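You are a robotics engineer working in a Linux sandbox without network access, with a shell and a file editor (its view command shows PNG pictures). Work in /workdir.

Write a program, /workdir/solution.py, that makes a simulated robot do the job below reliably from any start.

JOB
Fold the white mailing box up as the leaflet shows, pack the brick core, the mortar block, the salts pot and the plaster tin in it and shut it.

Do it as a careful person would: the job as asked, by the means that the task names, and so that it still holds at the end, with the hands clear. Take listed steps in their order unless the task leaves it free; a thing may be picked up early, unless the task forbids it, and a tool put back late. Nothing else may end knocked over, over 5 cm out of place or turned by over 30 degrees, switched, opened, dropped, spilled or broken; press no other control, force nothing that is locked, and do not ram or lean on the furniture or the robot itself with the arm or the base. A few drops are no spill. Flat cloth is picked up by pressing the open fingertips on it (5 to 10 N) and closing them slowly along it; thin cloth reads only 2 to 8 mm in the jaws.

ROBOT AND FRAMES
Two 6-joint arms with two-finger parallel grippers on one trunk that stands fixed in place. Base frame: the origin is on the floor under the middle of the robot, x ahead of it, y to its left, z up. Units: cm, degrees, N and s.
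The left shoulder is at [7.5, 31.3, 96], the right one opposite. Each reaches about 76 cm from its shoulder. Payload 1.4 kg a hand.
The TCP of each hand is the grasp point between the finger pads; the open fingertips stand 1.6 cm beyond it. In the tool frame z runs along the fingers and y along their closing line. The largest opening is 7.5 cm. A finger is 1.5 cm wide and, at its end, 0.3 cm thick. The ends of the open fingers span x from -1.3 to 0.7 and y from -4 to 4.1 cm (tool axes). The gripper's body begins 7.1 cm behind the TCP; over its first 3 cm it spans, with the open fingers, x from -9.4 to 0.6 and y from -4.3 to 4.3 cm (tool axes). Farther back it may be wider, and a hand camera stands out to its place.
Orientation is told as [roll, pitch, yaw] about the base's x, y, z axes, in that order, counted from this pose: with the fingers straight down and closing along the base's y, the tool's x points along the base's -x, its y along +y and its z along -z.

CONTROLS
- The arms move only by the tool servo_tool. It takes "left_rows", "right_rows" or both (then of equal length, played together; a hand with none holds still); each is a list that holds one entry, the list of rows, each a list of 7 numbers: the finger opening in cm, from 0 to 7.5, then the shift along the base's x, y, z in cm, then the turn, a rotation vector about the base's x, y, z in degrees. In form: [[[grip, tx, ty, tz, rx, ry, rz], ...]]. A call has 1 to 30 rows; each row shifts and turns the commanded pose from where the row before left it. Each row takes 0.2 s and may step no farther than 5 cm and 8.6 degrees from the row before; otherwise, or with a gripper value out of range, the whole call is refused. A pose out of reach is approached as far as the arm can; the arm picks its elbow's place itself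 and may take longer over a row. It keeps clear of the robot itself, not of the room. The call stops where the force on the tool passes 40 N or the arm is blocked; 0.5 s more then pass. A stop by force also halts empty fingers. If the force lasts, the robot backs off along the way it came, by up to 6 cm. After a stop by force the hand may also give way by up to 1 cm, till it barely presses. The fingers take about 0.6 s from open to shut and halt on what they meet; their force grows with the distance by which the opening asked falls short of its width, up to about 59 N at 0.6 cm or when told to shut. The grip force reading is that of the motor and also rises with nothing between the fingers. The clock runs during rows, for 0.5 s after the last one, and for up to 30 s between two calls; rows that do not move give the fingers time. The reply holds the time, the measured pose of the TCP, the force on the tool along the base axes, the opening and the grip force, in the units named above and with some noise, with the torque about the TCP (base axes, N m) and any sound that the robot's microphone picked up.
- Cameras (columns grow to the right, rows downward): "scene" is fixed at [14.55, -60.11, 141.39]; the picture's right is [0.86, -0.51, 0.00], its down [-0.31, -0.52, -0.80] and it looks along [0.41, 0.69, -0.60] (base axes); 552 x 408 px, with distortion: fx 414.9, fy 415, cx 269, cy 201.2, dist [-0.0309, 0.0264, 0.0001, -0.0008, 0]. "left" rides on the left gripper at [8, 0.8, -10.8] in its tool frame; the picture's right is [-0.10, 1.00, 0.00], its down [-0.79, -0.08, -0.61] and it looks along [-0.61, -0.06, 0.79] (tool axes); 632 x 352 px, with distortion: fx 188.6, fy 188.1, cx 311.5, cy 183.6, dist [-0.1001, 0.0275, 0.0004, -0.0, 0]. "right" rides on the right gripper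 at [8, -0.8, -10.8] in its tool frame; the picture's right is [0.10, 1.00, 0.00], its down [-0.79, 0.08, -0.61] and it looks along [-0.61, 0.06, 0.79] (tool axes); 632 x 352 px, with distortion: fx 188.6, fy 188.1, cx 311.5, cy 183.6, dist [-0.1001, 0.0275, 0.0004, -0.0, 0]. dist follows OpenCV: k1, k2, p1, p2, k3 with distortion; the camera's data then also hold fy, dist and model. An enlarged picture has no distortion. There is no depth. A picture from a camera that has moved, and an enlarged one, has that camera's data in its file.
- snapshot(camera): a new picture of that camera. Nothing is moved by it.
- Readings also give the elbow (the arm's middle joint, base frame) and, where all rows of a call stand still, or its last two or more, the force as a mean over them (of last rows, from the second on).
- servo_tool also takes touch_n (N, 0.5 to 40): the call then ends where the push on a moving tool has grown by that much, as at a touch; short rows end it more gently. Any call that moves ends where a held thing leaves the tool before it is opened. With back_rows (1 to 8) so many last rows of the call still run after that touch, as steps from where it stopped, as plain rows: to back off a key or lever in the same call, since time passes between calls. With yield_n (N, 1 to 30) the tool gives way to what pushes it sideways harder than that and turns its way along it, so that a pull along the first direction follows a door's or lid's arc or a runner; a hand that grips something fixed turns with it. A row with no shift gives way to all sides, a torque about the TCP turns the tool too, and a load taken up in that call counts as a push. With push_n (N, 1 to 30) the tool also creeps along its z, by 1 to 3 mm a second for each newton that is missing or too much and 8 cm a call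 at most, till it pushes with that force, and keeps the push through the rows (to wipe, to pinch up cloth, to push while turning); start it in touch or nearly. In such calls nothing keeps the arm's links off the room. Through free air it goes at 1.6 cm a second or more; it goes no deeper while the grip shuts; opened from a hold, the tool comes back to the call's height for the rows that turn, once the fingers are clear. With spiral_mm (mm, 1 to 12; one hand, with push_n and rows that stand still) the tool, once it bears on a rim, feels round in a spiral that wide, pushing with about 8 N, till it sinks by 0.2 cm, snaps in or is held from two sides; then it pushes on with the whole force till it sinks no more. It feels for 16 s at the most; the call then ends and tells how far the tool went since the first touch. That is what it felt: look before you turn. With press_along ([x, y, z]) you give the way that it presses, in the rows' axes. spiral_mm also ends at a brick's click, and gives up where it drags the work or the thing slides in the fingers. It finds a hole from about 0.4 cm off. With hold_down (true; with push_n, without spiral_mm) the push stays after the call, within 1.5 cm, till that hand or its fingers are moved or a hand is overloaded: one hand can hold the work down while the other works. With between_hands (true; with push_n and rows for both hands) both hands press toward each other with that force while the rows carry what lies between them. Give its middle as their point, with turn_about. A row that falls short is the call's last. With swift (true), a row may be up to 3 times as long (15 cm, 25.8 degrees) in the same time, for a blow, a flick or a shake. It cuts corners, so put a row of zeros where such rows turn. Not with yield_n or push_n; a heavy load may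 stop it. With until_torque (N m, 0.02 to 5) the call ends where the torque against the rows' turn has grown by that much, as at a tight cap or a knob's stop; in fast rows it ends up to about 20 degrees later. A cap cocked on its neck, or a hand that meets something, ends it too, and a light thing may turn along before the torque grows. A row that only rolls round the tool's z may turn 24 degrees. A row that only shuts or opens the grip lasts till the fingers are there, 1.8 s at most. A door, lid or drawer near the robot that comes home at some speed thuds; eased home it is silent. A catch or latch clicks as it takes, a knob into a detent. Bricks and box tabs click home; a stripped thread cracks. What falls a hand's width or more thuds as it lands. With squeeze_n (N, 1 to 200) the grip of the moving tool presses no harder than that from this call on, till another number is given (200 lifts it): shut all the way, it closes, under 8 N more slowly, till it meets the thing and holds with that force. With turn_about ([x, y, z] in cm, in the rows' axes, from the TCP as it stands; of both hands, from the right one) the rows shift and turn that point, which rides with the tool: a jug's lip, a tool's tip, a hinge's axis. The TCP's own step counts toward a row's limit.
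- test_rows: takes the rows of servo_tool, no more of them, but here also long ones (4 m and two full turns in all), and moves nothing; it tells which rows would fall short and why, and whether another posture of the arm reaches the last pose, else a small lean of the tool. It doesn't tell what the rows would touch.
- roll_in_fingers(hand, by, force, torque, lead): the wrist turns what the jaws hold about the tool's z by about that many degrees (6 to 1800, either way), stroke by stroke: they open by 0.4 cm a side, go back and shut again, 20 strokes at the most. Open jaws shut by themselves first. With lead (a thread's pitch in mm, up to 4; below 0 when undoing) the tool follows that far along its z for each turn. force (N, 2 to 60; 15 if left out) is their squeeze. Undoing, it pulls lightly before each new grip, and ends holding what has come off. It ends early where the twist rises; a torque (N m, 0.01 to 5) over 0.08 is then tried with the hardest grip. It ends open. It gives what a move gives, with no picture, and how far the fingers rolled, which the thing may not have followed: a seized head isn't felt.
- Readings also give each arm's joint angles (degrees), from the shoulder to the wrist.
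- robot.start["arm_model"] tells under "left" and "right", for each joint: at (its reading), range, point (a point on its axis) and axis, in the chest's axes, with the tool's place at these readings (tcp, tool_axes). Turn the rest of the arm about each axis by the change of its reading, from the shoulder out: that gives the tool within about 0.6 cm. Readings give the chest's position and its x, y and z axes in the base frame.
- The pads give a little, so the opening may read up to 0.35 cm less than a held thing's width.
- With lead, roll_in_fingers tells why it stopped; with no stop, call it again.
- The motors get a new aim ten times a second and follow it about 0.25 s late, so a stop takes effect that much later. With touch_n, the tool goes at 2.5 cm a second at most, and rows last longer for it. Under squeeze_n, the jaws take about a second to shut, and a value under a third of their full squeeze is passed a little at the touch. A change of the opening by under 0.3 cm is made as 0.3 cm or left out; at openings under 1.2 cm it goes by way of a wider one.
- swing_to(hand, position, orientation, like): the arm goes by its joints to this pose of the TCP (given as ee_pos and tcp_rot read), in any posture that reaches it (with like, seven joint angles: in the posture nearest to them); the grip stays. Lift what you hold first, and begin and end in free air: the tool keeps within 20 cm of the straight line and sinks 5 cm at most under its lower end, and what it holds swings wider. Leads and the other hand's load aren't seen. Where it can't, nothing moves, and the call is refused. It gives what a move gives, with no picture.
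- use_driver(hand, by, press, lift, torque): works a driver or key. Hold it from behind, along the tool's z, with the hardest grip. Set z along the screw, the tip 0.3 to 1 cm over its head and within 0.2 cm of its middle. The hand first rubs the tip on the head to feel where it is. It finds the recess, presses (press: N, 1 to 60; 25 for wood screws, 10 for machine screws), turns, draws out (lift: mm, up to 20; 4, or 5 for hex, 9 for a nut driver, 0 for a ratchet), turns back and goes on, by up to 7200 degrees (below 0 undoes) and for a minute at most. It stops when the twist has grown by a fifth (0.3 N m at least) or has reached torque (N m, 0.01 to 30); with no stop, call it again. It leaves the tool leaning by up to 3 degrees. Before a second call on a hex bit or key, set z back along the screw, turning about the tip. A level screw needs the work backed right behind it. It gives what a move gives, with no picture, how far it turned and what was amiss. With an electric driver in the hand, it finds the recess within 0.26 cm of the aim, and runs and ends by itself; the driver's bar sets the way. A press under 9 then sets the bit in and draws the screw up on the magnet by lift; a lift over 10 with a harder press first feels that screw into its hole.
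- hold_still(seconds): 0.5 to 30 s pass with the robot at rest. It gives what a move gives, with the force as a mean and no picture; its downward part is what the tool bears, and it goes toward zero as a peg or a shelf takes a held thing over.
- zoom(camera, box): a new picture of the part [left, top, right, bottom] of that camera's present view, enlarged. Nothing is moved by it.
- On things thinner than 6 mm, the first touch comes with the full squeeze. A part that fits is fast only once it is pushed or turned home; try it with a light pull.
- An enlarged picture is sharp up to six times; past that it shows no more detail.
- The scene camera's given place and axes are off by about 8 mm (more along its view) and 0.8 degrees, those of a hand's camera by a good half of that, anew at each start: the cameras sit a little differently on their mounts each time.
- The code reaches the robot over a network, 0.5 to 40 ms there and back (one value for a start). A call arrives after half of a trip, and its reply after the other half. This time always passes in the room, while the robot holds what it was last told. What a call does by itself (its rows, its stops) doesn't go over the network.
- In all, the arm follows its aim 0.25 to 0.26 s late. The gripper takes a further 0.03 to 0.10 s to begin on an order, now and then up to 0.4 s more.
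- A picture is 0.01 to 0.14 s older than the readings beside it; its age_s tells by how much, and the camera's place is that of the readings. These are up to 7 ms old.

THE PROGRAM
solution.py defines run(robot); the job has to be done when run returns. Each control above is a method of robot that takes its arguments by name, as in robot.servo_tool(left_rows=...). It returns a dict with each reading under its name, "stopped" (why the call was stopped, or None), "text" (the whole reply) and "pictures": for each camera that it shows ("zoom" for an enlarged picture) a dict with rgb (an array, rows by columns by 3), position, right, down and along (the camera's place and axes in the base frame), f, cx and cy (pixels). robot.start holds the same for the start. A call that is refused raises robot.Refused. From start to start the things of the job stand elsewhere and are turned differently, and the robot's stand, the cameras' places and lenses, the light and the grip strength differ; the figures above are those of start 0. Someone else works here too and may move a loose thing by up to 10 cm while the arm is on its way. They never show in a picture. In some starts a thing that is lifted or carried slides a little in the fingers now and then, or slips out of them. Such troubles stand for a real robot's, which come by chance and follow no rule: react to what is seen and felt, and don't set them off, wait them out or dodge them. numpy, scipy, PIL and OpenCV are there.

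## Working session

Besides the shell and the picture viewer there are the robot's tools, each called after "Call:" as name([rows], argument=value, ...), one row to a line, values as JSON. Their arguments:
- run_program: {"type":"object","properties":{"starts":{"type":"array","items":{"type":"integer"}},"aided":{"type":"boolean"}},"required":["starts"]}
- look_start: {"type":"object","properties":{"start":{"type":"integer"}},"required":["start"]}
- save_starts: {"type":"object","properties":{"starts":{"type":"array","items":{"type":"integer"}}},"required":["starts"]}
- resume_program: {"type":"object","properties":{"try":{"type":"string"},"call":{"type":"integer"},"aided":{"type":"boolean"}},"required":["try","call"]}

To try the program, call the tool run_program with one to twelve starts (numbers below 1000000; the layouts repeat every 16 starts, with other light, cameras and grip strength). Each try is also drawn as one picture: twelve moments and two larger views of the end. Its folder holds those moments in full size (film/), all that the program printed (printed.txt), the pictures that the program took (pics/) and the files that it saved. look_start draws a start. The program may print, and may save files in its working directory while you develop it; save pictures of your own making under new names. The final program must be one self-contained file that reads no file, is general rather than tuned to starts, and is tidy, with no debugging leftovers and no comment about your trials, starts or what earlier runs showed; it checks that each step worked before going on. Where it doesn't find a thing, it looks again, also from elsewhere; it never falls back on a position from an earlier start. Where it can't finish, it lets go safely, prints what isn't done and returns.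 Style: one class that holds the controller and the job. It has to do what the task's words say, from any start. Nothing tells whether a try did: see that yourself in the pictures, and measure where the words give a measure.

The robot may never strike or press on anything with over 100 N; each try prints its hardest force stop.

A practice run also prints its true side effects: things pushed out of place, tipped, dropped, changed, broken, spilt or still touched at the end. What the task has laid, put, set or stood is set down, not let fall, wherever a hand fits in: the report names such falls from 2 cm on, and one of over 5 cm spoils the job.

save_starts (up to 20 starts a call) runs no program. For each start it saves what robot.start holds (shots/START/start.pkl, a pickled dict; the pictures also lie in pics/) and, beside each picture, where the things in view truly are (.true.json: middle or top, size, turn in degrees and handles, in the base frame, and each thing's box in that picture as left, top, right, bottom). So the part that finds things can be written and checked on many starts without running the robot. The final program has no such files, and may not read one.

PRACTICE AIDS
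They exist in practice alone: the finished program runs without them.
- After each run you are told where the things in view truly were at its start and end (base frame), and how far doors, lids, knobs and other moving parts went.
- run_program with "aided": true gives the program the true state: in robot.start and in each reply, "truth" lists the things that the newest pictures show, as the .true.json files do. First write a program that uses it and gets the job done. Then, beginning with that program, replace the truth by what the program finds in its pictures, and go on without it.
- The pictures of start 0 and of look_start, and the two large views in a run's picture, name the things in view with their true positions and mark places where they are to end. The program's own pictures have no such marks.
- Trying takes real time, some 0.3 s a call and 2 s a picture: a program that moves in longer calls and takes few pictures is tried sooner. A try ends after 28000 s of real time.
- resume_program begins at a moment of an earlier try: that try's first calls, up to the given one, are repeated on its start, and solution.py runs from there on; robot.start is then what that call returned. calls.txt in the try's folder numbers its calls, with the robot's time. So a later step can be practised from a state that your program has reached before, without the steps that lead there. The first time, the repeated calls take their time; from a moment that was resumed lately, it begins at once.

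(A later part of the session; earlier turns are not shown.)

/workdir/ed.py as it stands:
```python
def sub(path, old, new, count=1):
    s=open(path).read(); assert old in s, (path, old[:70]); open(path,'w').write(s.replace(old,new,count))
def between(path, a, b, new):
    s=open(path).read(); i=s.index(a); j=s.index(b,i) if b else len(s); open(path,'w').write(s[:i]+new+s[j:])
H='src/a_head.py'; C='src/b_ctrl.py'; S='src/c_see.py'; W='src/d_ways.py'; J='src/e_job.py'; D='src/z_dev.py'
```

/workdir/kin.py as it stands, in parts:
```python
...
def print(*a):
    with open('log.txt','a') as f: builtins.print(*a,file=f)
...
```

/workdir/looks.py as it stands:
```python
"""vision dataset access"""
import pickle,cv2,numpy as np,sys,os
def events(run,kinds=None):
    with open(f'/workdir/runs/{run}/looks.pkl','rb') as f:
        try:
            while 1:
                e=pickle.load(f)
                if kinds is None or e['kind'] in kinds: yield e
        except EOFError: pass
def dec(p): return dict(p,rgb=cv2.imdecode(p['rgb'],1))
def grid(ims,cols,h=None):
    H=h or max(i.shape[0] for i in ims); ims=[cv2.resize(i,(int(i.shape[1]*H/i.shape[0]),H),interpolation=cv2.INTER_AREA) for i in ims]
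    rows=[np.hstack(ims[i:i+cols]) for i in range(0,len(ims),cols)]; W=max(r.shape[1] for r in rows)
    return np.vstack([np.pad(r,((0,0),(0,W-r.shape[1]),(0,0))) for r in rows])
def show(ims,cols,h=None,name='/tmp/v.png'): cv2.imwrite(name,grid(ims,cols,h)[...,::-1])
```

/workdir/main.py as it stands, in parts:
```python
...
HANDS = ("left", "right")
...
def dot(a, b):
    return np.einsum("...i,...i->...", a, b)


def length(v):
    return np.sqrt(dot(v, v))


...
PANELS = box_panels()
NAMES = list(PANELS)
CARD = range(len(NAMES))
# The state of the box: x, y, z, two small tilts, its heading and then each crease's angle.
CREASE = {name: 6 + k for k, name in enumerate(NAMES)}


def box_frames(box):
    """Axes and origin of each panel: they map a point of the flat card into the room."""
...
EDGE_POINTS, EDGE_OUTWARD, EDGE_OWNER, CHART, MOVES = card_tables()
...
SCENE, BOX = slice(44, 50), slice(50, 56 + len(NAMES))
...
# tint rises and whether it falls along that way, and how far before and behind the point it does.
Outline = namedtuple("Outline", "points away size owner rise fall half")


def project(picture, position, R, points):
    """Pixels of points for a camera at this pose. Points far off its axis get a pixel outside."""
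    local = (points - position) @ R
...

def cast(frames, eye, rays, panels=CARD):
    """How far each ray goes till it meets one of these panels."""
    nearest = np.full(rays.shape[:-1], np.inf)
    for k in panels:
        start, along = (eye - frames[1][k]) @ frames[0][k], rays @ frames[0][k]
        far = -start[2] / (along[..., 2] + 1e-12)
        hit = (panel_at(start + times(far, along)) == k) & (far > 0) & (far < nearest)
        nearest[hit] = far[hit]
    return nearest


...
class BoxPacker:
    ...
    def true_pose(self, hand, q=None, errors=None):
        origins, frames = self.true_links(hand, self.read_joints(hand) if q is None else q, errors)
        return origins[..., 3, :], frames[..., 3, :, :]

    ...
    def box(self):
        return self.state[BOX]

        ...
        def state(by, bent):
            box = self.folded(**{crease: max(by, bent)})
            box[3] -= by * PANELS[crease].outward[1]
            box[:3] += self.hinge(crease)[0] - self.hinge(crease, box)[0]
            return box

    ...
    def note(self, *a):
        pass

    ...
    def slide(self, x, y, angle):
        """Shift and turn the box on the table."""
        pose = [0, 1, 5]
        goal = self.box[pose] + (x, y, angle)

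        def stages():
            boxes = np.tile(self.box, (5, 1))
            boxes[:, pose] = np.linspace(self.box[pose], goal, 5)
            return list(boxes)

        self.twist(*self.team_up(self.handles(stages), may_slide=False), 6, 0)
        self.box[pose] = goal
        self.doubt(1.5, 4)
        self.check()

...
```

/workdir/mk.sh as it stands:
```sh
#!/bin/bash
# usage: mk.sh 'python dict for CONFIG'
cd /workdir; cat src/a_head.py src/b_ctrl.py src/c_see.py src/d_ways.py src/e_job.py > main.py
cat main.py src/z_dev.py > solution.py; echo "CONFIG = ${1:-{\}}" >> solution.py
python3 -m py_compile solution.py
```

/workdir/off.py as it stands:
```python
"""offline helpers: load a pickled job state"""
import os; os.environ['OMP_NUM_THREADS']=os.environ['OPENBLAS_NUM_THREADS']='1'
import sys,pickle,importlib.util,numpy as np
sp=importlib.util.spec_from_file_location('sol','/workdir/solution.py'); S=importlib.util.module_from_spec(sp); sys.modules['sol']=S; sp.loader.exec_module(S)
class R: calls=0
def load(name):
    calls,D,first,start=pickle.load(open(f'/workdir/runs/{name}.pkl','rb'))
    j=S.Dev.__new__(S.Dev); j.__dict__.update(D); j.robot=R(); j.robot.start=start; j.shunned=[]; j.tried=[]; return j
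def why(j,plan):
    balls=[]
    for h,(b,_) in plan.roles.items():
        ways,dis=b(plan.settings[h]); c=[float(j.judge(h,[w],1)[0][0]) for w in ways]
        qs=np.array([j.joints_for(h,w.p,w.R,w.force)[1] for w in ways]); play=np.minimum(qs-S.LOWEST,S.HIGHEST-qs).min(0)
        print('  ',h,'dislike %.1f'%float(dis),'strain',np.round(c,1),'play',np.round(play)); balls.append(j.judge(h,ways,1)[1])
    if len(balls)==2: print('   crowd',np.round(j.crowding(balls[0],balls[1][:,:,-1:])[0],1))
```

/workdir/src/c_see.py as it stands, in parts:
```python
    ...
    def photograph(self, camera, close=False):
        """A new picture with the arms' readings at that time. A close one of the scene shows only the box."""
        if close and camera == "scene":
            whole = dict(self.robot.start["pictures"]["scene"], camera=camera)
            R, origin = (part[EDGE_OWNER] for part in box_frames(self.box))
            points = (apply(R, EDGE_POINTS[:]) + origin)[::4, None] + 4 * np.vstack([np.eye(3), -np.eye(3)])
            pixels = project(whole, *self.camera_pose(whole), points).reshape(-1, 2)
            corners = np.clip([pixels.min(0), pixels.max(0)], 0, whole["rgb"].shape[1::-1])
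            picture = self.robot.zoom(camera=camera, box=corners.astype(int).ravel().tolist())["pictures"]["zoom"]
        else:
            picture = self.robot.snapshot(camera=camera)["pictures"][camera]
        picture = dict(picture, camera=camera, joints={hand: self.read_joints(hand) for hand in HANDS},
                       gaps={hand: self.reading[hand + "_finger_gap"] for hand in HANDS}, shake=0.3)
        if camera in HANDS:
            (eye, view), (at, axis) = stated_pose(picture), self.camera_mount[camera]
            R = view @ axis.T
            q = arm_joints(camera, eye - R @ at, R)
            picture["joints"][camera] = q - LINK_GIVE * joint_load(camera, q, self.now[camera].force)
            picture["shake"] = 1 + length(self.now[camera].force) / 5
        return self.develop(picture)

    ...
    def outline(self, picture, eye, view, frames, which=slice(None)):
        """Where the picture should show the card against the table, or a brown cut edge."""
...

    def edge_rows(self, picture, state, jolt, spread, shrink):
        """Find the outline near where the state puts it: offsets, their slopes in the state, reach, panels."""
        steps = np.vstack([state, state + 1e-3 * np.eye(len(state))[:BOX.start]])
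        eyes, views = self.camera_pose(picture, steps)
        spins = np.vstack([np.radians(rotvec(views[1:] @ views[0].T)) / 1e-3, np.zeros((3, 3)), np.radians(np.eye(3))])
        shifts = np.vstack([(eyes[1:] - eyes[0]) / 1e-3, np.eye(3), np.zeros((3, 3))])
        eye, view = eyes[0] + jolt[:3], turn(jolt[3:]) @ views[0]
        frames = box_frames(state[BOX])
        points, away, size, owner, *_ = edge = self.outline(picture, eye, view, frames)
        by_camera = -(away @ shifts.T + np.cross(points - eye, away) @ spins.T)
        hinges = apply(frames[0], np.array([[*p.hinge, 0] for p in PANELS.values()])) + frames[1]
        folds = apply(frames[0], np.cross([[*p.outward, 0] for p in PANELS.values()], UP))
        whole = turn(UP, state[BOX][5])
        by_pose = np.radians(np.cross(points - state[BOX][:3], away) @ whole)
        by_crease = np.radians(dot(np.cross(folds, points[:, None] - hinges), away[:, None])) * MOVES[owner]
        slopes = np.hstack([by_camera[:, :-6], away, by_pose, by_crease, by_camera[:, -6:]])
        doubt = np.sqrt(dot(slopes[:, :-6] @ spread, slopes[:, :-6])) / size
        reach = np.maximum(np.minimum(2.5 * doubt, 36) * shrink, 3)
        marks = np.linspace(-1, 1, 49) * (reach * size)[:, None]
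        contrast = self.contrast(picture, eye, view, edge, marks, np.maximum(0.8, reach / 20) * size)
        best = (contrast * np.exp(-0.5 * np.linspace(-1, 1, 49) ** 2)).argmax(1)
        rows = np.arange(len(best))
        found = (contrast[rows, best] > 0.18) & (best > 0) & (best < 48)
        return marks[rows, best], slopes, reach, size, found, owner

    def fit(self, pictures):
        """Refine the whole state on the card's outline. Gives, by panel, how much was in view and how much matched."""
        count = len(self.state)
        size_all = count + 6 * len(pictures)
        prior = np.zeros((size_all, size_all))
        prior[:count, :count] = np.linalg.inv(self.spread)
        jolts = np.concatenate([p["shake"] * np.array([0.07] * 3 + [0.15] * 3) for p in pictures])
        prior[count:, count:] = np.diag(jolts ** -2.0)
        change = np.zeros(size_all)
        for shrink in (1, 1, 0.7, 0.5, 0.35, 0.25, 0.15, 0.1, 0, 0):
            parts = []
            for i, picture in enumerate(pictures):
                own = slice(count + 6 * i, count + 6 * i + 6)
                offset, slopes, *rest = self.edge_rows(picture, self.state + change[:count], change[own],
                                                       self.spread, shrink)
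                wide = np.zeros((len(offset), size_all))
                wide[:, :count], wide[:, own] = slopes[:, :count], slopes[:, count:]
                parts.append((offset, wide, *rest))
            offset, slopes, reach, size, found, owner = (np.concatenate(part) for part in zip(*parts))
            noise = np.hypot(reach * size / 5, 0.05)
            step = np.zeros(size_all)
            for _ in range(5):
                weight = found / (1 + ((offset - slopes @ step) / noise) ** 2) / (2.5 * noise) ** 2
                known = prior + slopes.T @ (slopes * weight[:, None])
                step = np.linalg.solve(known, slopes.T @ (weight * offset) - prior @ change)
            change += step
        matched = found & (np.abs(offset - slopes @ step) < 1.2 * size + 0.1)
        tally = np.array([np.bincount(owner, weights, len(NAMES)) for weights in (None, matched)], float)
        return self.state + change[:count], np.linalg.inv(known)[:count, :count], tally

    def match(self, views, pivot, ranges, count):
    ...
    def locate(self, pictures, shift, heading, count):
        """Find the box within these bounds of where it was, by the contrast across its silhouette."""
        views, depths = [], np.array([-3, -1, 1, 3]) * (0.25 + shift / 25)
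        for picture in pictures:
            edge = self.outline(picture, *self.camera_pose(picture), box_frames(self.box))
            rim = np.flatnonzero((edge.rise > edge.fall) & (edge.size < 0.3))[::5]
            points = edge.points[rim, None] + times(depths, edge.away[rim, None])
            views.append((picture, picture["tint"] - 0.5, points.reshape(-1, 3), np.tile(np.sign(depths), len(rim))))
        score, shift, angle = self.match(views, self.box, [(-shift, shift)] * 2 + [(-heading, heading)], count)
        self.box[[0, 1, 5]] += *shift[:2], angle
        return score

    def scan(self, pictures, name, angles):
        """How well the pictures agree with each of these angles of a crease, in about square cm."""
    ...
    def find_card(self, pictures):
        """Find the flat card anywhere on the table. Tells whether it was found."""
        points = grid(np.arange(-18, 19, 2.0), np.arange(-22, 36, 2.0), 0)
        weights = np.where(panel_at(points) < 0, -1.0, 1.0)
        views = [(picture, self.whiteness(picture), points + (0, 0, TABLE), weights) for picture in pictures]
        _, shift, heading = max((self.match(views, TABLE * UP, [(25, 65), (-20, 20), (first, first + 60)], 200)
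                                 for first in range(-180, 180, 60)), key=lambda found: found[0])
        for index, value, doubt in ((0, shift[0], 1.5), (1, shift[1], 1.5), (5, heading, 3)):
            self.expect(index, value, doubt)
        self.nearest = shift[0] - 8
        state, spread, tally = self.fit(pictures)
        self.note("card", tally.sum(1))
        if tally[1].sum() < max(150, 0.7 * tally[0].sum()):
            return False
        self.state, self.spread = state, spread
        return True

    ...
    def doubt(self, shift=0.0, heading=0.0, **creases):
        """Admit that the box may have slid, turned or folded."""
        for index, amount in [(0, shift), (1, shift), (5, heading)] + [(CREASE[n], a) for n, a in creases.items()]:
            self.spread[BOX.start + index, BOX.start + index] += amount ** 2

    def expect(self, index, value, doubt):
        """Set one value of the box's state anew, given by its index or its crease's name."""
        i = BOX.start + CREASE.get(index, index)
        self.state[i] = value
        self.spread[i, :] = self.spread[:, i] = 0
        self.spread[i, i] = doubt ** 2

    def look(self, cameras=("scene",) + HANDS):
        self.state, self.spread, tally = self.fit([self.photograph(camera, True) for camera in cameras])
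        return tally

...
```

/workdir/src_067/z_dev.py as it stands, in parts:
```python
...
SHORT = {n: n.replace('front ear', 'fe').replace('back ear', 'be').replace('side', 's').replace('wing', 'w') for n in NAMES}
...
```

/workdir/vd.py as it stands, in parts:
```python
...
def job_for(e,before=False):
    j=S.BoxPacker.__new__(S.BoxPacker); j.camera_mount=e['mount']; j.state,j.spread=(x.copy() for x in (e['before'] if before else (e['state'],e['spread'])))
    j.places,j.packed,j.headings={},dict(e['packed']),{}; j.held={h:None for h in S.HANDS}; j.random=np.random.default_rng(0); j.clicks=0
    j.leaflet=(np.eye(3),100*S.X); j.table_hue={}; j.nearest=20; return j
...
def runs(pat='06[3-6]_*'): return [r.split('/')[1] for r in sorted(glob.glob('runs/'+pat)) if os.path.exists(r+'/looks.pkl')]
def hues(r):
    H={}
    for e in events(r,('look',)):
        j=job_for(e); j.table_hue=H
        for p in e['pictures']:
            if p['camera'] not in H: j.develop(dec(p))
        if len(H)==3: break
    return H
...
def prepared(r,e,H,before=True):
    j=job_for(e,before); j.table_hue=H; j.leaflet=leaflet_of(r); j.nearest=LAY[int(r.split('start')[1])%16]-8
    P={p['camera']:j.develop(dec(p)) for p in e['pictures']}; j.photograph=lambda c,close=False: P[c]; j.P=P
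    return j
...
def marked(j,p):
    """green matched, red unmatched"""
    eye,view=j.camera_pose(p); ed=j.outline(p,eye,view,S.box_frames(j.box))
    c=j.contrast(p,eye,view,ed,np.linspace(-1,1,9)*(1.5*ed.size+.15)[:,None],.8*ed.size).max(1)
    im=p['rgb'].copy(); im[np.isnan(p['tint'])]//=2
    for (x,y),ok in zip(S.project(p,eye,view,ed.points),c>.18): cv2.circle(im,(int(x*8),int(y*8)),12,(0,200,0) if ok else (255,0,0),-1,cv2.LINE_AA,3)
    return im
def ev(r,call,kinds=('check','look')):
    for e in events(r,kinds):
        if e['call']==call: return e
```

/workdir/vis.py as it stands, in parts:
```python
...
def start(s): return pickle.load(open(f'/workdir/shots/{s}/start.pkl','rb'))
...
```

```bash
cd /workdir && python3 - <<'E'
import pickle,numpy as np
np.set_printoptions(precision=1,suppress=True,linewidth=200)
A=pickle.load(open('/tmp/jolt.pkl','rb'))
q=np.array([a[3] for a in A]); D=np.array([np.r_[a[4],a[5]] for a in A])
for lo,hi in ((25,31),(31,34),(34,38),(38,44),(44,52),(52,60),(60,80),(80,100),(100,180)):
    m=(q[:,2]>=lo)&(q[:,2]<hi)
    if m.any(): print(lo,hi,m.sum(),'mean',D[m].mean(0),'sd',D[m].std(0))
for a in sorted(A,key=lambda a:a[3][2])[:22]: print(a[0][-2:],a[1][0],a[2],a[3],a[4],a[5])
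E
```

```text
25 31 11 mean [-0.6 -0.  -0.1 -0.3  0.4 -0.1] sd [0.6 0.2 0.7 0.6 2.  0.4]
31 34 19 mean [-0.3 -0.1 -0.3  0.1  0.9  0.2] sd [0.6 0.3 0.7 0.4 1.6 0.3]
34 38 17 mean [-0.2  0.  -0.1 -0.   0.3 -0.1] sd [0.3 0.3 0.3 0.6 0.7 0.3]
38 44 23 mean [-0.2 -0.   0.2  0.1  0.2  0. ] sd [0.4 0.2 0.4 0.7 1.2 0.4]
44 52 31 mean [-0.1  0.1  0.1 -0.2  0.2  0.1] sd [0.4 0.3 0.4 1.1 1.3 0.7]
52 60 50 mean [-0.1  0.   0.2 -0.1  0.1  0.1] sd [0.5 0.2 0.3 0.6 1.  0.6]
60 80 20 mean [-0.1 -0.1  0.1  0.1 -0.1  0. ] sd [0.3 0.3 0.2 0.6 0.6 0.4]
80 100 35 mean [ 0.1  0.   0.3  0.1  0.3 -0. ] sd [0.5 0.3 0.4 0.7 0.7 0.3]
100 180 25 mean [ 0.  -0.   0.1  0.1  0.3 -0.2] sd [0.3 0.3 0.3 0.4 0.5 0.3]
62 r 98 [ 27.9  69.1  23.4  77.1   2.2 -17.4] [-0.1  0.3  0.2] [-0.1  0.3 -0.1]
37 l 37 [-19.3  69.5  27.6  82.9   2.7 -41.8] [-0.1  0.   0.4] [-0.  -1.3  0.2]
55 r 419 [ 36.   68.4  28.1  80.5   0.8 -42.2] [-1.3  0.1  1. ] [-1.3 -2.5 -1. ]
55 r 400 [ 36.   68.3  28.7  80.1   1.  -42.1] [-1.2  0.2  1.1] [-1.6 -2.1 -0.9]
49 l 78 [-32.3  68.4  29.3  72.1  -1.4 -34.3] [-2.  -0.4 -1.4] [0.2 4.2 0.2]
58 r 37 [ 36.7  69.3  29.5  67.7  18.9 -55.9] [-0.1 -0.2 -0.1] [-0.1 -0.   0. ]
51 r 96 [33.9 68.  29.6 68.7  0.7 16.4] [-1.  -0.1 -0.7] [ 0.2  3.  -0. ]
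62 l 266 [-16.2  70.5  29.7  70.1 -12.3 -28.1] [0.1 0.2 0.1] [-0.6  0.9 -0.2]
42 r 58 [ 38.1  68.7  29.7  64.4   7.1 -21.9] [-0.  -0.3 -0.2] [ 0.1 -0.1  0.2]
43 r 80 [38.2 68.3 30.3 70.8 -0.2  9.1] [-0.6 -0.  -0.2] [-0.   0.2  0. ]
58 r 58 [ 36.7  68.3  31.   67.9  18.7 -55.7] [-0.1  0.  -0.2] [-0.2  0.1  0.4]
43 r 116 [38.1 67.  31.  69.6 -0.3  9. ] [-0.8  0.2 -0.8] [-0.2  2.5  0.1]
37 l 60 [-19.2  69.5  31.1  81.8   1.9 -42.1] [-0.2 -0.1  0. ] [-0.1  0.   0.2]
63 l 98 [-41.8  67.4  31.4  74.9   1.9 -40.9] [ 0.3 -0.2 -0.1] [0.2 0.3 0.5]
58 r 60 [ 33.3  68.4  31.8  70.6  32.  -75.8] [-0.3 -0.2  0. ] [-0.3  0.  -0.1]
62 r 88 [ 27.8  67.5  31.8  71.7   2.4 -17.7] [-0.1  0.4  0.2] [-0.   0.4  0.1]
62 l 137 [-33.1  67.8  31.9  65.6  -2.8  10. ] [-0.  -0.5  0. ] [0.7 0.2 0.4]
51 r 37 [ 24.   68.3  32.1  70.8  30.7 -77.4] [-1.9  0.  -2.1] [-0.6  5.4  0. ]
42 l 91 [ -9.3  70.5  32.1  88.7 -41.2 102.3] [-0.1  0.2  0.1] [ 0.1 -0.5  0.2]
43 r 57 [  31.8   66.8   32.1   71.6   28.  -107.5] [-1.7  0.6 -2.4] [-0.7  4.7  0.1]
62 l 101 [-33.   67.4  32.2  65.5  -3.2  10.4] [ 0.  -0.3  0.1] [0.4 0.2 0.2]
63 l 61 [-41.7  66.   32.6  74.    2.3 -40.9] [ 0.2 -0.1 -0.2] [0.3 0.6 0.4]
```

```bash
cd /workdir && cat > _a.py <<'E'
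from vd import *
np.set_printoptions(precision=2,suppress=True,linewidth=200)
A=pickle.load(open('/tmp/jolt.pkl','rb')); cache={}; out=[]
for r,c,call,q,d,w in A:
    if r not in cache:
        R=[]
        with open(f'runs/{r}/rec.pkl','rb') as f:
            try:
                while 1: R.append(pickle.load(f))
            except EOFError: pass
        cache={r:(R,{e['call']:e for e in events(r,('look','check'))})}
    R,E=cache[r]; rec=[x for x in R if x['call']<call][-1]; e=E[call]; j=job_for(e,True)
    p,Rr=j.true_pose(c,q); age=[x for x in e['pictures'] if x['camera']==c][0].get('age_s')
    out.append((abs(w[1]),r[-2:],c[0],call,call-rec['call'],q[2],p-rec['hands'][c][0],rec['hands'][c][0]-rec['hands'][c][4],w[1],age))
for o in sorted(out,key=lambda o:-o[0])[:16]: print(*o[1:5],'%.0f'%o[5],o[6],o[7],'%.1f'%o[8],o[9])
print(np.percentile([np.linalg.norm(o[6]) for o in out],[50,75,90,97]))
E
python3 _a.py; rm _a.py; python3 -c "
import pickle; s=pickle.load(open('shots/0/start.pkl','rb')); print([ (j['range']) for j in s['arm_model']['left']['joints']] if 'joints' in s['arm_model']['left'] else s['arm_model']['left'])"
```

```text
51 r 37 1 32 [-0.   -0.13 -0.06] [ 0.34  0.11 -0.49] 5.4 0.051
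43 r 57 3 32 [-0.21 -0.26  0.2 ] [3.86 2.36 0.3 ] 4.7 0.047
42 r 352 3 47 [ 0.15 -0.05 -0.03] [-0.16 -0.09 -0.34] -4.6 0.027
49 l 78 3 29 [ 0.09 -0.08 -0.29] [ 2.26 -1.32  0.49] 4.2 0.05
43 r 368 3 38 [-0.05 -0.06  0.08] [ 0.06 -0.05 -0.11] 3.9 0.028
40 l 265 3 58 [-0.02 -0.02  0.01] [-0.11  0.16 -0.17] -3.4 0.085
34 l 179 3 41 [ 0.08 -0.04  0.  ] [-0.08 -0.12 -0.2 ] -3.3 0.03
52 l 285 3 45 [-0.06 -0.04  0.03] [-0.08  0.15 -0.1 ] -3.3 0.076
40 l 251 3 56 [-0.06 -0.05  0.03] [-0.16  0.02 -0.02] -3.0 0.083
43 r 380 3 37 [ 0.04 -0.03 -0.01] [0.38 0.18 1.84] 3.0 0.051
51 r 96 3 30 [-0.18 -0.15 -0.16] [0.09 0.05 0.24] 3.0 0.051
51 r 57 3 33 [-0.18 -0.18 -0.31] [ 0.35 -0.01  1.23] 2.9 0.053
55 l 273 3 57 [-0.05 -0.1   0.  ] [-0.11  0.01  0.  ] -2.8 0.041
55 r 419 3 28 [-0.12  0.01 -0.1 ] [-0.03  0.08  0.06] -2.5 0.019
43 r 116 3 31 [-0.22 -0.14  0.11] [0.29 0.01 0.13] 2.5 0.037
48 l 229 3 59 [0.01 0.   0.05] [-0.13  0.06 -0.21] 2.4 0.03
[0.09 0.12 0.17 0.28]
{'at': [-41.26, 3.79, 0.0, 99.13, 76.65, 90.57, -41.1], 'range': [[-148.0, 173.0], [-88.0, 118.0], [0.0, 0.0], [2.0, 175.0], [-88.0, 88.0], [2.0, 178.0], [-118.0, 118.0]], 'point': [[6.0, 30.0, -4.09], [7.51, 31.32, 0.0], [7.51, 31.32, 0.0], [8.82, 32.47, 26.34], [27.78, 49.1, 26.71], [30.79, 51.75, 19.34], [27.81, 49.18, 15.78]], 'axis': [[0.0, 0.0, -1.0], [-0.6595, 0.7517, 0.0], [0.0, 0.0, 0.0], [-0.6595, 0.7517, 0.0], [-0.6595, 0.7517, 0.0], [0.7517, 0.6595, 0.0076], [0.0008, -0.0125, 0.9999]], 'slides': [False, False, False, False, False, False, False], 'tcp': [23.4, 49.34, 2.69], 'tool_axes': [[-1.0, -0.0029, 0.0007], [-0.0029, 0.9999, 0.0125], [-0.0008, 0.0125, -0.9999]]}
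```

```bash
cd /workdir && python3 - <<'E'
from ed import *
sub(S,'''picture["shake"] = 1 + length(self.now[camera].force) / 5
''','''picture["shake"] = 1 + length(self.now[camera].force) / 5
''')
sub(S,'''        doubt = np.sqrt(dot(slopes[:, :-6] @ spread, slopes[:, :-6])) / size
''','''        doubt = np.sqrt(dot(slopes[:, :-6] @ self.spread, slopes[:, :-6]) + slopes[:, -6:] ** 2 @ shake(picture) ** 2) / size
''')
sub(S,"def edge_rows(self, picture, state, jolt, spread, shrink):","def edge_rows(self, picture, state, jolt, shrink):")
sub(S,'''self.edge_rows(picture, self.state + change[:count], change[own],
                                                       self.spread, shrink)''','''self.edge_rows(picture, self.state + change[:count], change[own], shrink)''')
sub(S,'''        jolts = np.concatenate([p["shake"] * np.array([0.07] * 3 + [0.15] * 3) for p in pictures])
        prior[count:, count:] = np.diag(jolts ** -2.0)
''','''        prior[count:, count:] = np.diag(np.concatenate([shake(picture) for picture in pictures]) ** -2.0)
''')
sub(H,'''def cast(frames''','''def shake(picture):
    """How far a camera may be off the model in one picture: more on an arm that pushes or is stretched out."""
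    stretched = max(40 - picture["joints"][picture["camera"]][2], 0) if picture["camera"] in HANDS else 0
    return (picture["shake"] + stretched) * np.array([0.07] * 3 + [0.15] * 3)


def cast(frames''')
sub(S,'''        """Refine the whole state on the card's outline. Gives, by panel, how much was in view and how much matched."""''','''        """Refine the whole state on the card's outline."""''')
sub(S,'''        tally = np.array([np.bincount(owner, weights, len(NAMES)) for weights in (None, matched)], float)
        return self.state + change[:count], np.linalg.inv(known)[:count, :count], tally
''','''        hits, misses = (np.bincount(owner[which], minlength=len(NAMES)) for which in (matched, ~matched))
        return Belief(self.state + change[:count], np.linalg.inv(known)[:count, :count], hits, misses)
''')
sub(H,'''Outline = namedtuple("Outline", "points away size owner rise fall half")
''','''Outline = namedtuple("Outline", "points away size owner rise fall half")

# A state, its covariance and, by panel, how many points of the outline were and weren't found where it puts them.
Belief = namedtuple("Belief", "state spread hits misses")
''')
sub(S,'''        state, spread, tally = self.fit(pictures)
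        self.note("card", tally.sum(1))
        if tally[1].sum() < max(150, 0.7 * tally[0].sum()):
            return False
        self.state, self.spread = state, spread
''','''        fit = self.fit(pictures)
        self.note("card", fit.hits.sum(), fit.misses.sum())
        if fit.hits.sum() < max(150, 2.5 * fit.misses.sum()):
            return False
        self.state, self.spread = fit[:2]
''')
between(S,'    def look(self',None,'''    def interpret(self, pictures, expected):
        """The belief that explains the pictures best. Creases may have gone all, part or none of the way expected."""
        prior = self.state.copy(), self.spread.copy()
        guesses = [{name: share * angle + (1 - share) * self.angle(name) for name, angle in expected.items()}
                   for share in ((1, 0.5, 0) if expected else (1,))]

        def consider(angles, pose=None, moved=False):
            self.state, self.spread = prior[0].copy(), prior[1].copy()
            for name, angle in angles.items():
                self.expect(name, angle, 8)
            if pose is not None:
                self.box[POSE] = pose
                self.doubt(0.7, 2)
            if moved:
                self.locate(pictures, 13, 30, 400)
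                self.locate(pictures, 2, 6, 150)
            return self.fit(pictures)

        def better(old, new):
            return max(old, new, key=lambda fit: fit.hits.sum() - 0.7 * fit.misses.sum() + 8 * (fit is old))

        def amiss(fit, panels, share):
            return fit.misses[panels].sum() > max(8, share * fit.hits[panels].sum())

        best = consider(guesses[0])
        for guess in guesses[1:]:
            if any(amiss(best, MOVES[:, NAMES.index(name)], 0.15) or best.hits[NAMES.index(name)] < 15 for name in guess):
                best = better(best, consider(guess))
        for guess in guesses:
            if amiss(best, CARD, 0.6):
                best = better(best, consider(guess, prior[0][BOX][POSE], True))
        for k, name in enumerate(NAMES):
            if name not in ("base", "top") and (amiss(best, [k], 0.7) or amiss(best, MOVES[:, k], 0.7)):
                self.state = best.state.copy()
                angles = np.arange(0 if PANELS[name].parent == "base" else -42, 140, 6)
                angle = angles[self.scan(pictures, name, angles).argmax()]
                if abs(angle - self.angle(name)) > 8:
                    changed = {n: self.angle(n) for n in NAMES if abs(self.angle(n) - prior[0][BOX][CREASE[n]]) > 5}
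                    best = better(best, consider({**{n: self.angle(n) for n in expected}, **changed, name: angle}, self.box[POSE]))
        self.state, self.spread = prior
        return best
''')
sub(H,'''# The state of the box: x, y, z, two small tilts, its heading and then each crease's angle.
''','''# The state of the box: x, y, z, two small tilts, its heading and then each crease's angle.
POSE = [0, 1, 5]
''')
sub(S,"self.box[[0, 1, 5]] += *shift[:2], angle","self.box[POSE] += *shift[:2], angle")
sub(J,'''        pose = [0, 1, 5]
        goal = self.box[pose]''','''        goal = self.box[POSE]''')
sub(J,"boxes[:, pose] = np.linspace(self.box[pose], goal, 5)","boxes[:, POSE] = np.linspace(self.box[POSE], goal, 5)")
sub(J,"self.box[pose] = goal","self.box[POSE] = goal")
E
./mk.sh; cat > t_chk.py <<'E'
from vd import *
from multiprocessing import Pool
ALL=len(sys.argv)>2
def one(r):
    H=hues(r); out=[]; n=0; T0=time.process_time()
    for e in events(r,('check',)):
        j=prepared(r,e,H); n+=1
        flat=S.box_frames(j.box)[0][:,2,2]>.995
        j.doubt(0.5,2,**{n:.5 if f else 3 for n,f in zip(S.NAMES[1:],flat[1:])})
        b=j.interpret(list(j.P.values()),e['expected']); j.state,j.spread=b[:2]
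        ref=e['state'][S.BOX]; T=dict(e['angles']); sd=np.sqrt(np.diag(j.spread))[S.BOX]
        if 'top' in T and 'inner' in T: T['inner']+=T['top']-j.angle('top')
        T.pop('top',0)
        I=S.NAMES.index
        bad=[f"{S.SHORT[n]}:{j.angle(n):.0f}/{v:.0f}±{sd[S.CREASE[n]]:.0f}({b.hits[I(n)]}-{b.misses[I(n)]})" for n,v in T.items() if abs(j.angle(n)-v)>7]
        uns=[f"?{S.SHORT[n]}±{sd[S.CREASE[n]]:.0f}" for n in e['expected'] if sd[S.CREASE[n]]>4 and n not in('top','inner')]
        dp=j.box[[0,1,5]]-ref[[0,1,5]]; far=(np.abs(dp)>(.5,.5,2)).any()
        if bad or far or ALL or b.misses.sum()>.6*b.hits.sum() or uns: out.append(f"{r[:3]}_{r[-2:]}:{e['call']} {','.join(S.SHORT[n] for n in e['expected'])[:10]} {b.hits.sum()}-{b.misses.sum()} {np.round(dp,1) if far else ''} {' '.join(bad+uns)}")
    return out+[f'   {r} {n} checks {time.process_time()-T0:.0f}s']
with Pool(2) as p:
    for o in p.imap(one,runs(sys.argv[1])): print('\n'.join(o))
E
time python3 t_chk.py '066*'
```

```text
066_49:116 s-,fe-,be- 613-56  be-:90/-1±8(3-16) ?be-±8
066_49:456 front,top, 507-49  front:44/52±0(58-8)
066_49:510 front,top, 836-161  inner:91/119±8(47-2)
066_49:555  1077-140  fe-:-33/90±2(12-18) inner:89/111±3(49-1)
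066_49:600  1161-126  fe-:-30/90±2(13-7) lid:7/-0±1(99-5)
066_49:650 flap,back, 1231-116  inner:10/94±4(45-11)
066_49:672  833-156  front:69/90±1(137-12) inner:96/88±2(70-24)
066_49:690  863-115  inner:97/89±2(92-6)
066_49:783 lid,back,f 1038-136  ?flap±8
   066_start49 29 checks 24s
066_51:258 be+,s+ 373-21  fe+:111/91±1(20-2)
066_51:500  280-66  fe-:100/90±3(2-14) inner:2/85±3(0-0) fe+:-40/89±1(15-21)
066_51:547  821-208  fe-:99/90±1(10-2)
066_51:581  307-47  fe-:90/101±3(5-3)
066_51:628 front,top, 106-133 [-1.   0.6 -4. ] s-:107/92±1(10-23) fe-:101/90±3(1-7) be-:2/96±1(28-10) inner:105/78±8(0-0) be+:7/100±4(8-21)
066_51:684 front,top, 275-517 [ 0.8  0.8 -0.4] front:67/88±2(10-35) inner:85/129±5(18-38)
066_51:698  49-121  s+:30/89±8(0-9) be+:90/100±8(0-8)
066_51:715 front,top, 272-85  front:98/52±1(4-14) inner:90/7±8(0-0)
066_51:733  570-205  inner:75/67±2(103-54)
066_51:781 front,top, 261-300 [0.9 2.2 3.8] front:80/88±5(33-30) inner:27/140±4(35-34) s+:73/89±1(65-22) ?front±5
066_51:797 front,top, 246-366 [2.4 1.5 5.3] s-:65/90±1(74-41) be-:21/79±1(28-24) front:97/88±1(0-17) inner:-28/112±5(15-39) s+:111/89±2(21-60) fe+:75/90±4(6-11) be+:-15/100±2(19-9)
066_51:812  568-281 [0.6 0.6 0.9] s-:61/90±0(115-20) be-:2/80±1(26-27) inner:98/111±3(2-24)
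066_51:823 front,top, 402-247 [-0.6 -0.  -1.5] s-:75/90±2(28-14) front:52/34±1(38-22) inner:72/101±4(66-41)
066_51:842  143-295 [  1.4  -4.8 -19.1] front:86/32±3(2-60) be+:19/100±2(28-11)
066_51:850  5-36 [-0.9  0.2  7.9] 
   066_start51 32 checks 51s
066_52:119 s-,fe-,be- 614-48  fe-:1/-10±1(22-2)
066_52:557 front,top, 1013-81  fe-:76/90±2(21-14) inner:105/122±8(46-3)
066_52:569 front,top, 989-113  inner:90/121±8(45-8)
066_52:593 back,lid 933-208  fe-:81/90±1(34-32) inner:15/88±4(13-44)
066_52:610  772-111  fe-:77/90±8(11-12)
066_52:634 w+,back,li 769-150  fe+:64/90±2(8-13) ?w+±8
066_52:653  559-402  
066_52:680 w-,back,li 655-166  w-:112/92±1(33-29)
066_52:703 flap,back, 903-117  inner:-18/92±8(11-6)
066_52:722  837-88  inner:-8/91±5(33-12)
066_52:734  527-146  inner:16/88±5(6-34)
066_52:760  844-103  inner:23/91±6(29-2)
066_52:780  609-123  fe-:4/90±1(34-23)
066_52:798  589-118  fe-:61/90±4(23-15) inner:-6/91±8(3-11)
066_52:850 lid,back,f 409-134  flap:76/19±8(0-7) ?flap±8
066_52:872  490-192  inner:-24/91±8(0-17)
   066_start52 34 checks 32s
   066_start54 10 checks 6s
066_55:487 front,top, 627-91  front:41/51±0(86-12)
066_55:529 front,top, 891-74  inner:90/114±8(47-0)
066_55:574  1072-121  fe-:-27/90±2(12-33) inner:105/98±2(89-11)
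066_55:598 w+,back,li 912-188  be+:14/91±2(20-5)
066_55:671 flap,back, 1097-90  fe-:-24/90±2(10-8) flap:75/66±1(62-16)
066_55:712  628-75  fe-:110/90±3(16-8)
066_55:802 lid,back,f 769-71  be-:138/90±8(21-5) ?flap±8
   066_start55 30 checks 25s
066_56:569 back,lid 461-68  ?back±5 ?lid±6
066_56:616 w+,back,li 774-269  flap:8/-2±1(82-7)
066_56:820 lid,back,f 762-146  ?lid±8 ?flap±8
   066_start56 30 checks 28s
066_57:426 front 513-123  fe-:0/93±1(20-9) s+:99/92±1(71-5)
066_57:518 front,top, 725-125  inner:105/112±8(54-0)
066_57:533 front,top, 761-118  inner:90/107±8(42-3)
066_57:621  600-420  inner:-5/89±5(51-5)
066_57:672 flap,back, 910-128  flap:22/66±1(96-30) inner:-11/91±5(26-7)
066_57:693  900-148  inner:12/91±6(27-17)
066_57:719  913-139  inner:14/90±7(15-10)
066_57:778  580-66  fe-:64/90±5(9-9)
066_57:831 lid,back,f 869-75  ?flap±8
   066_start57 31 checks 30s
066_58:628 front,top, 693-103  inner:90/106±8(30-0) fe-:100/90±3(10-17)
066_58:741 w-,back,li 940-191  lid:8/-0±1(116-44)
066_58:768 flap,back, 767-99  flap:58/66±1(34-4)
066_58:810  566-76  fe+:139/90±8(1-8)
066_58:925 lid,back,f 784-86  ?flap±8
   066_start58 35 checks 27s
066_62:176 s+ 418-45  fe-:-43/-14±2(14-11)
066_62:505 front,top, 422-67  inner:2/-6±4(89-7)
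066_62:548  203-232 [-0.2 -0.7  3.9] front:66/80±1(50-23) inner:88/120±4(16-32) be+:102/86±2(11-21)
066_62:588 front,top, 225-387 [0.6 0.9 0. ] s-:72/89±1(58-42) front:97/88±1(46-69) inner:-24/80±7(1-24)
066_62:604 front,top, 853-172  inner:81/69±5(133-61)
066_62:709  176-355 [-1.7 -2.1  2.4] fe-:38/90±3(3-16) be-:18/74±8(0-10) back:-0/7±0(2-10) s+:117/91±2(9-47)
066_62:845  574-138  fe-:50/88±2(9-7) inner:65/90±3(92-42)
066_62:887 front,top, 219-315 [ -2.7  -4.7 -14.1] fe-:71/90±8(1-8) front:57/89±0(85-16) inner:-23/107±6(8-61) fe+:-9/90±3(14-28) s+:50/91±1(34-45)
066_62:905 front,top, 171-154 [ 0.5  0.4 -1.1] lid:-2/12±1(0-0) front:82/52±2(20-13) w+:0/-51±1(0-4) s+:0/91±8(0-0)
   066_start62 32 checks 39s
066_63:417 front 680-110  be+:20/93±2(28-3)
066_63:519 front,top, 971-108  inner:89/109±7(48-0)
066_63:586 w+,back,li 897-115  flap:7/-2±1(45-4) fe-:-46/90±2(14-15)
066_63:604  785-123  fe-:-34/90±2(19-28)
066_63:630 w-,back,li 895-97  w-:68/90±1(79-15)
066_63:801 lid,back,f 564-164  flap:76/2±8(0-8) be-:69/89±5(20-9) ?flap±8
066_63:824  421-47  inner:0/101±8(10-1)
   066_start63 29 checks 25s
real	2m31.500s
user	4m44.471s
sys	0m3.663s
```

```bash
cd /workdir && cat > v2.py <<'E'
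from vd import *
ims=[]
for a in sys.argv[1:]:
    r,c=a.split(':'); r=r.replace('_','_start'); e=ev(r,int(c)); j=prepared(r,e,hues(r),False)
    for n,v in e['angles'].items(): j.box[S.CREASE[n]]=v
    print(a,{S.SHORT[n]:round(v) for n,v in e['angles'].items() if abs(v)>2})
    ims+=[marked(j,p) for p in j.P.values()]
show(ims,3,330)
E
python3 v2.py 066_49:456 066_55:487 066_55:671 066_63:630
```

```text
066_49:456 {'s-': 84, 'fe-': 89, 'be-': 86, 'front': 52, 'be+': 93, 's+': 84, 'fe+': 92}
066_55:487 {'fe-': 89, 'be-': 96, 's-': 86, 'front': 51, 'fe+': 89, 's+': 91, 'be+': 92}
066_55:671 {'w-': 91, 'fe-': 90, 'flap': 66, 's-': 89, 'front': 90, 'top': 80, 'inner': 99, 'fe+': 90, 's+': 91}
066_63:630 {'w-': 90, 's-': 90, 'fe-': 90, 'be-': 91, 'be+': 92, 'front': 90, 'top': 81, 'inner': 98, 's+': 89, 'fe+': 90}
```

View /tmp/v.png

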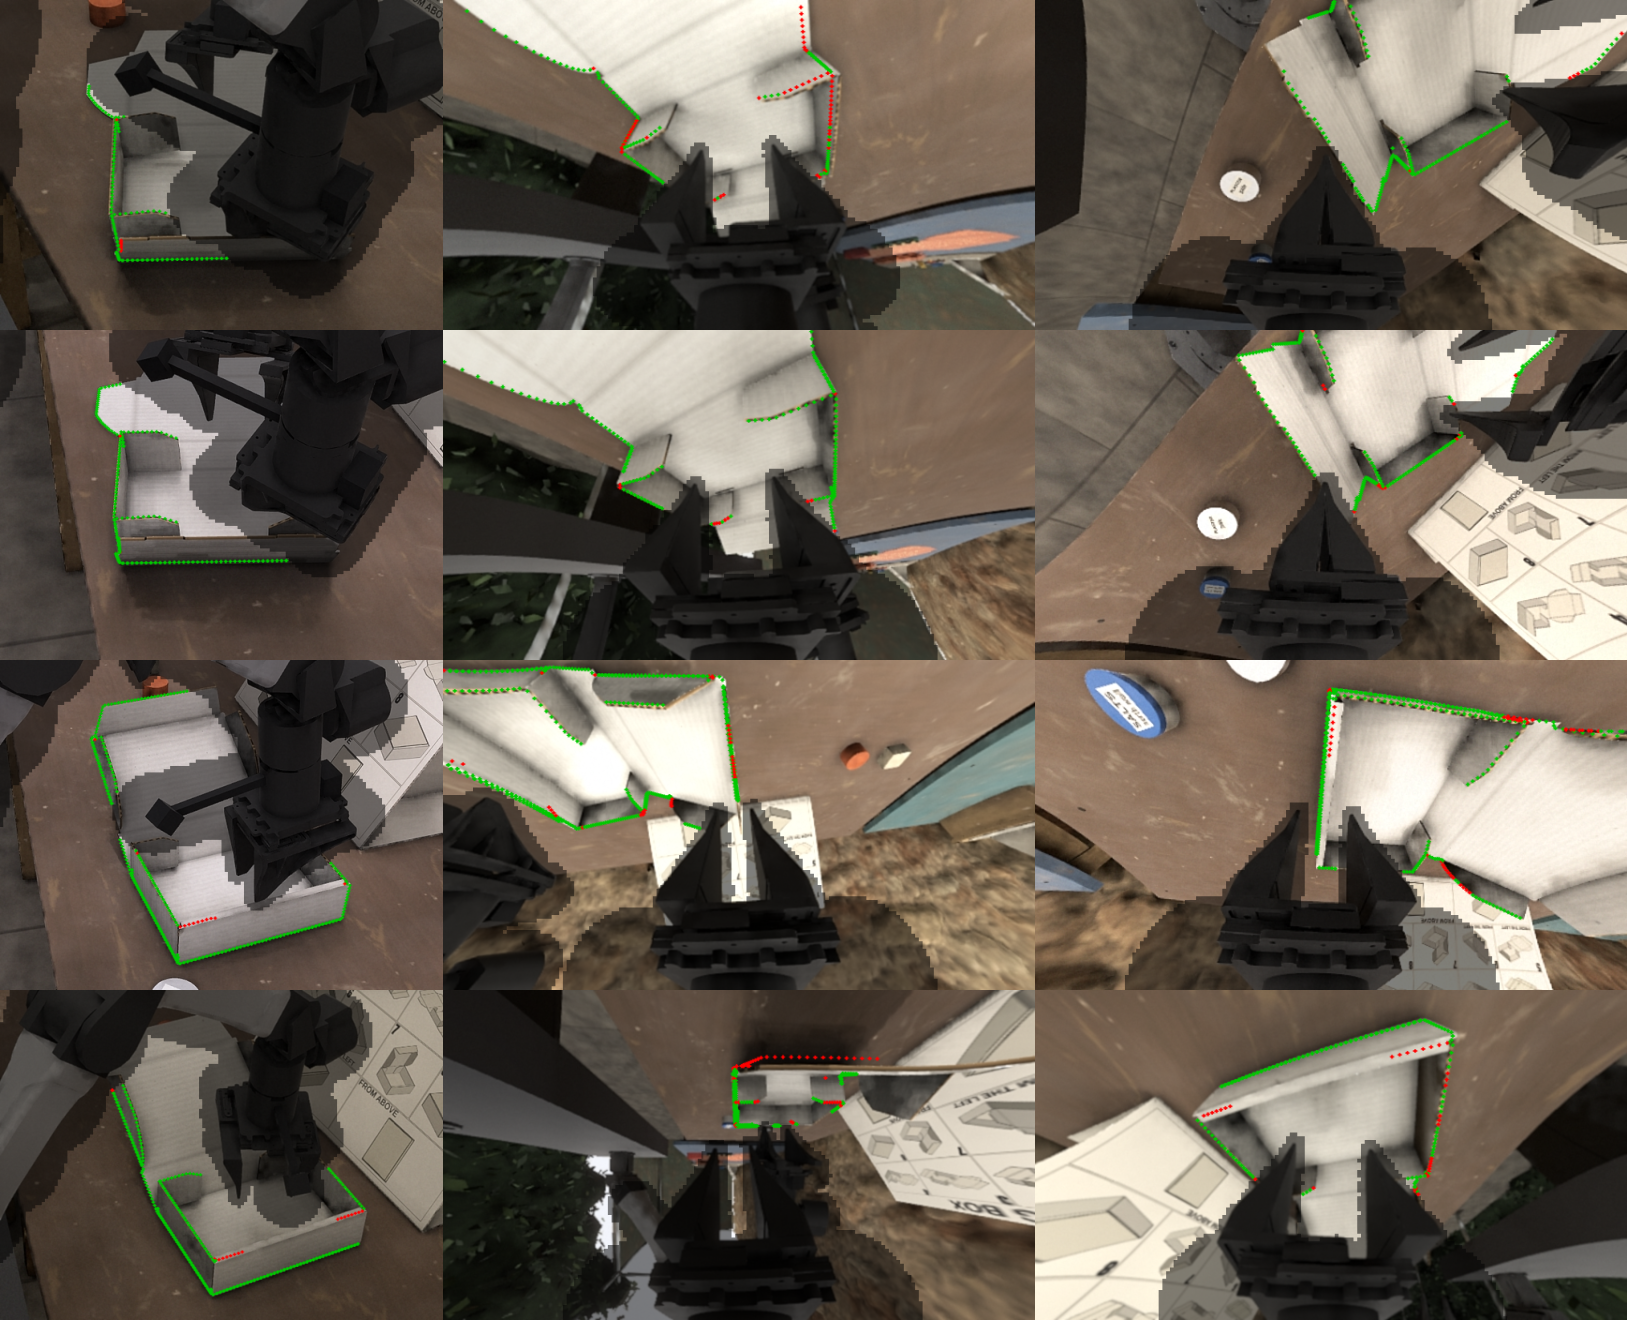

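```bash
cd /workdir && cat > _a.py <<'E'
from vd import *
for a in sys.argv[1:]:
    r,c=a.split(':'); r=r.replace('_','_start'); e=ev(r,int(c)); H=hues(r)
    print(a,e['expected'],{S.SHORT[n]:round(v) for n,v in e['angles'].items() if n in e['expected']})
    for sd in (2,4,8):
        j=prepared(r,e,H); flat=S.box_frames(j.box)[0][:,2,2]>.995
        j.doubt(0.5,2,**{n:.5 if f else 3 for n,f in zip(S.NAMES[1:],flat[1:])})
        for n,v in e['expected'].items(): j.expect(n,v,sd)
        b=j.fit(list(j.P.values())); j.state=b.state
        print('  ',sd,b.hits.sum(),b.misses.sum(),{S.SHORT[n]:(round(j.angle(n)),int(b.hits[S.NAMES.index(n)]),int(b.misses[S.NAMES.index(n)])) for n in e['expected']},np.round(j.box[S.POSE]-e['state'][S.BOX][S.POSE],2))
E
python3 _a.py 066_49:456 066_55:487 066_55:671 066_63:630 066_52:680 066_57:672 066_58:768 066_58:741
```

```text
066_49:456 {'front': 52, 'top': np.float64(5.000091139606357), 'inner': 3} {'front': 52, 'top': 1, 'inner': 1}
   2 461 36 {'front': (50, 54, 5), 'top': (4, 2, 3), 'inner': (2, 37, 14)} [-0.17  0.01 -0.01]
   4 461 36 {'front': (51, 54, 5), 'top': (4, 2, 3), 'inner': (2, 37, 14)} [-0.17  0.02 -0.02]
   8 462 35 {'front': (51, 55, 4), 'top': (3, 2, 3), 'inner': (3, 37, 14)} [-0.17  0.02 -0.02]
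066_55:487 {'front': 52, 'top': np.float64(3.435249917622597), 'inner': 3} {'front': 51, 'top': 1, 'inner': 1}
   2 525 39 {'front': (50, 72, 4), 'top': (3, 3, 3), 'inner': (3, 53, 7)} [-0.01  0.01  0.08]
   4 525 38 {'front': (50, 72, 4), 'top': (3, 3, 3), 'inner': (3, 53, 6)} [-0.01  0.01  0.08]
   8 523 39 {'front': (50, 71, 5), 'top': (3, 3, 3), 'inner': (4, 53, 6)} [-0.01  0.02  0.09]
066_55:671 {'flap': 67, 'back': 25, 'lid': 0} {'lid': 0, 'flap': 66}
   2 1079 113 {'flap': (72, 66, 12), 'back': (29, 50, 6), 'lid': (3, 91, 9)} [-0.03  0.03 -0.04]
   4 1072 123 {'flap': (74, 63, 15), 'back': (30, 50, 5), 'lid': (3, 90, 10)} [-0.04  0.04  0.04]
   8 1066 129 {'flap': (75, 62, 16), 'back': (30, 50, 5), 'lid': (3, 89, 11)} [-0.05  0.05  0.06]
066_63:630 {'wing-': 92, 'back': 32, 'lid': 0, 'flap': 0} {'flap': -1, 'w-': 90}
   2 940 125 {'w-': (92, 112, 8), 'back': (29, 95, 9), 'lid': (3, 114, 3), 'flap': (0, 35, 4)} [0.03 0.06 0.11]
   4 899 150 {'w-': (92, 112, 8), 'back': (29, 68, 31), 'lid': (4, 114, 3), 'flap': (0, 35, 4)} [0.03 0.04 0.11]
   8 897 168 {'w-': (92, 112, 8), 'back': (28, 66, 39), 'lid': (4, 114, 3), 'flap': (0, 35, 4)} [0.03 0.03 0.09]
066_52:680 {'wing-': 92, 'back': 32, 'lid': 0, 'flap': 0} {'w-': 92, 'flap': -1}
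   2 636 172 {'w-': (95, 45, 39), 'back': (30, 53, 5), 'lid': (2, 81, 17), 'flap': (0, 69, 4)} [0.06 0.05 0.31]
   4 639 175 {'w-': (96, 45, 39), 'back': (30, 52, 6), 'lid': (3, 84, 15), 'flap': (0, 70, 3)} [0.06 0.03 0.35]
   8 642 174 {'w-': (96, 46, 39), 'back': (30, 52, 7), 'lid': (3, 84, 15), 'flap': (0, 70, 3)} [0.05 0.02 0.35]
066_57:672 {'flap': 67, 'back': 25, 'lid': 0} {'lid': 0, 'flap': 66}
   2 884 181 {'flap': (68, 63, 36), 'back': (29, 50, 2), 'lid': (0, 132, 25)} [ 0.03  0.13 -0.31]
   4 890 171 {'flap': (71, 75, 24), 'back': (30, 49, 3), 'lid': (-1, 132, 25)} [ 0.02  0.15 -0.31]
   8 882 164 {'flap': (69, 62, 21), 'back': (31, 49, 3), 'lid': (-2, 132, 25)} [ 0.03  0.16 -0.29]
066_58:768 {'flap': 67, 'back': 25, 'lid': 0} {'lid': 0, 'flap': 66}
   2 759 111 {'flap': (67, 22, 16), 'back': (30, 43, 7), 'lid': (2, 58, 10)} [-0.07  0.    0.1 ]
   4 762 108 {'flap': (59, 32, 7), 'back': (31, 45, 4), 'lid': (1, 59, 10)} [-0.06 -0.01  0.07]
   8 767 99 {'flap': (58, 34, 4), 'back': (31, 45, 5), 'lid': (1, 58, 11)} [-0.07 -0.01  0.02]
066_58:741 {'wing-': 92, 'back': 32, 'lid': 0, 'flap': 0} {'back': 31, 'lid': 0, 'flap': -2, 'w-': 92}
   2 919 121 {'w-': (93, 49, 8), 'back': (32, 52, 3), 'lid': (-2, 107, 18), 'flap': (3, 51, 3)} [-0.01  0.05  0.23]
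   4 944 130 {'w-': (88, 29, 12), 'back': (26, 65, 19), 'lid': (7, 120, 14), 'flap': (0, 52, 5)} [-0.    0.03  0.41]
   8 940 191 {'w-': (92, 29, 41), 'back': (25, 67, 19), 'lid': (8, 116, 44), 'flap': (0, 53, 5)} [-0.    0.04  0.33]
```

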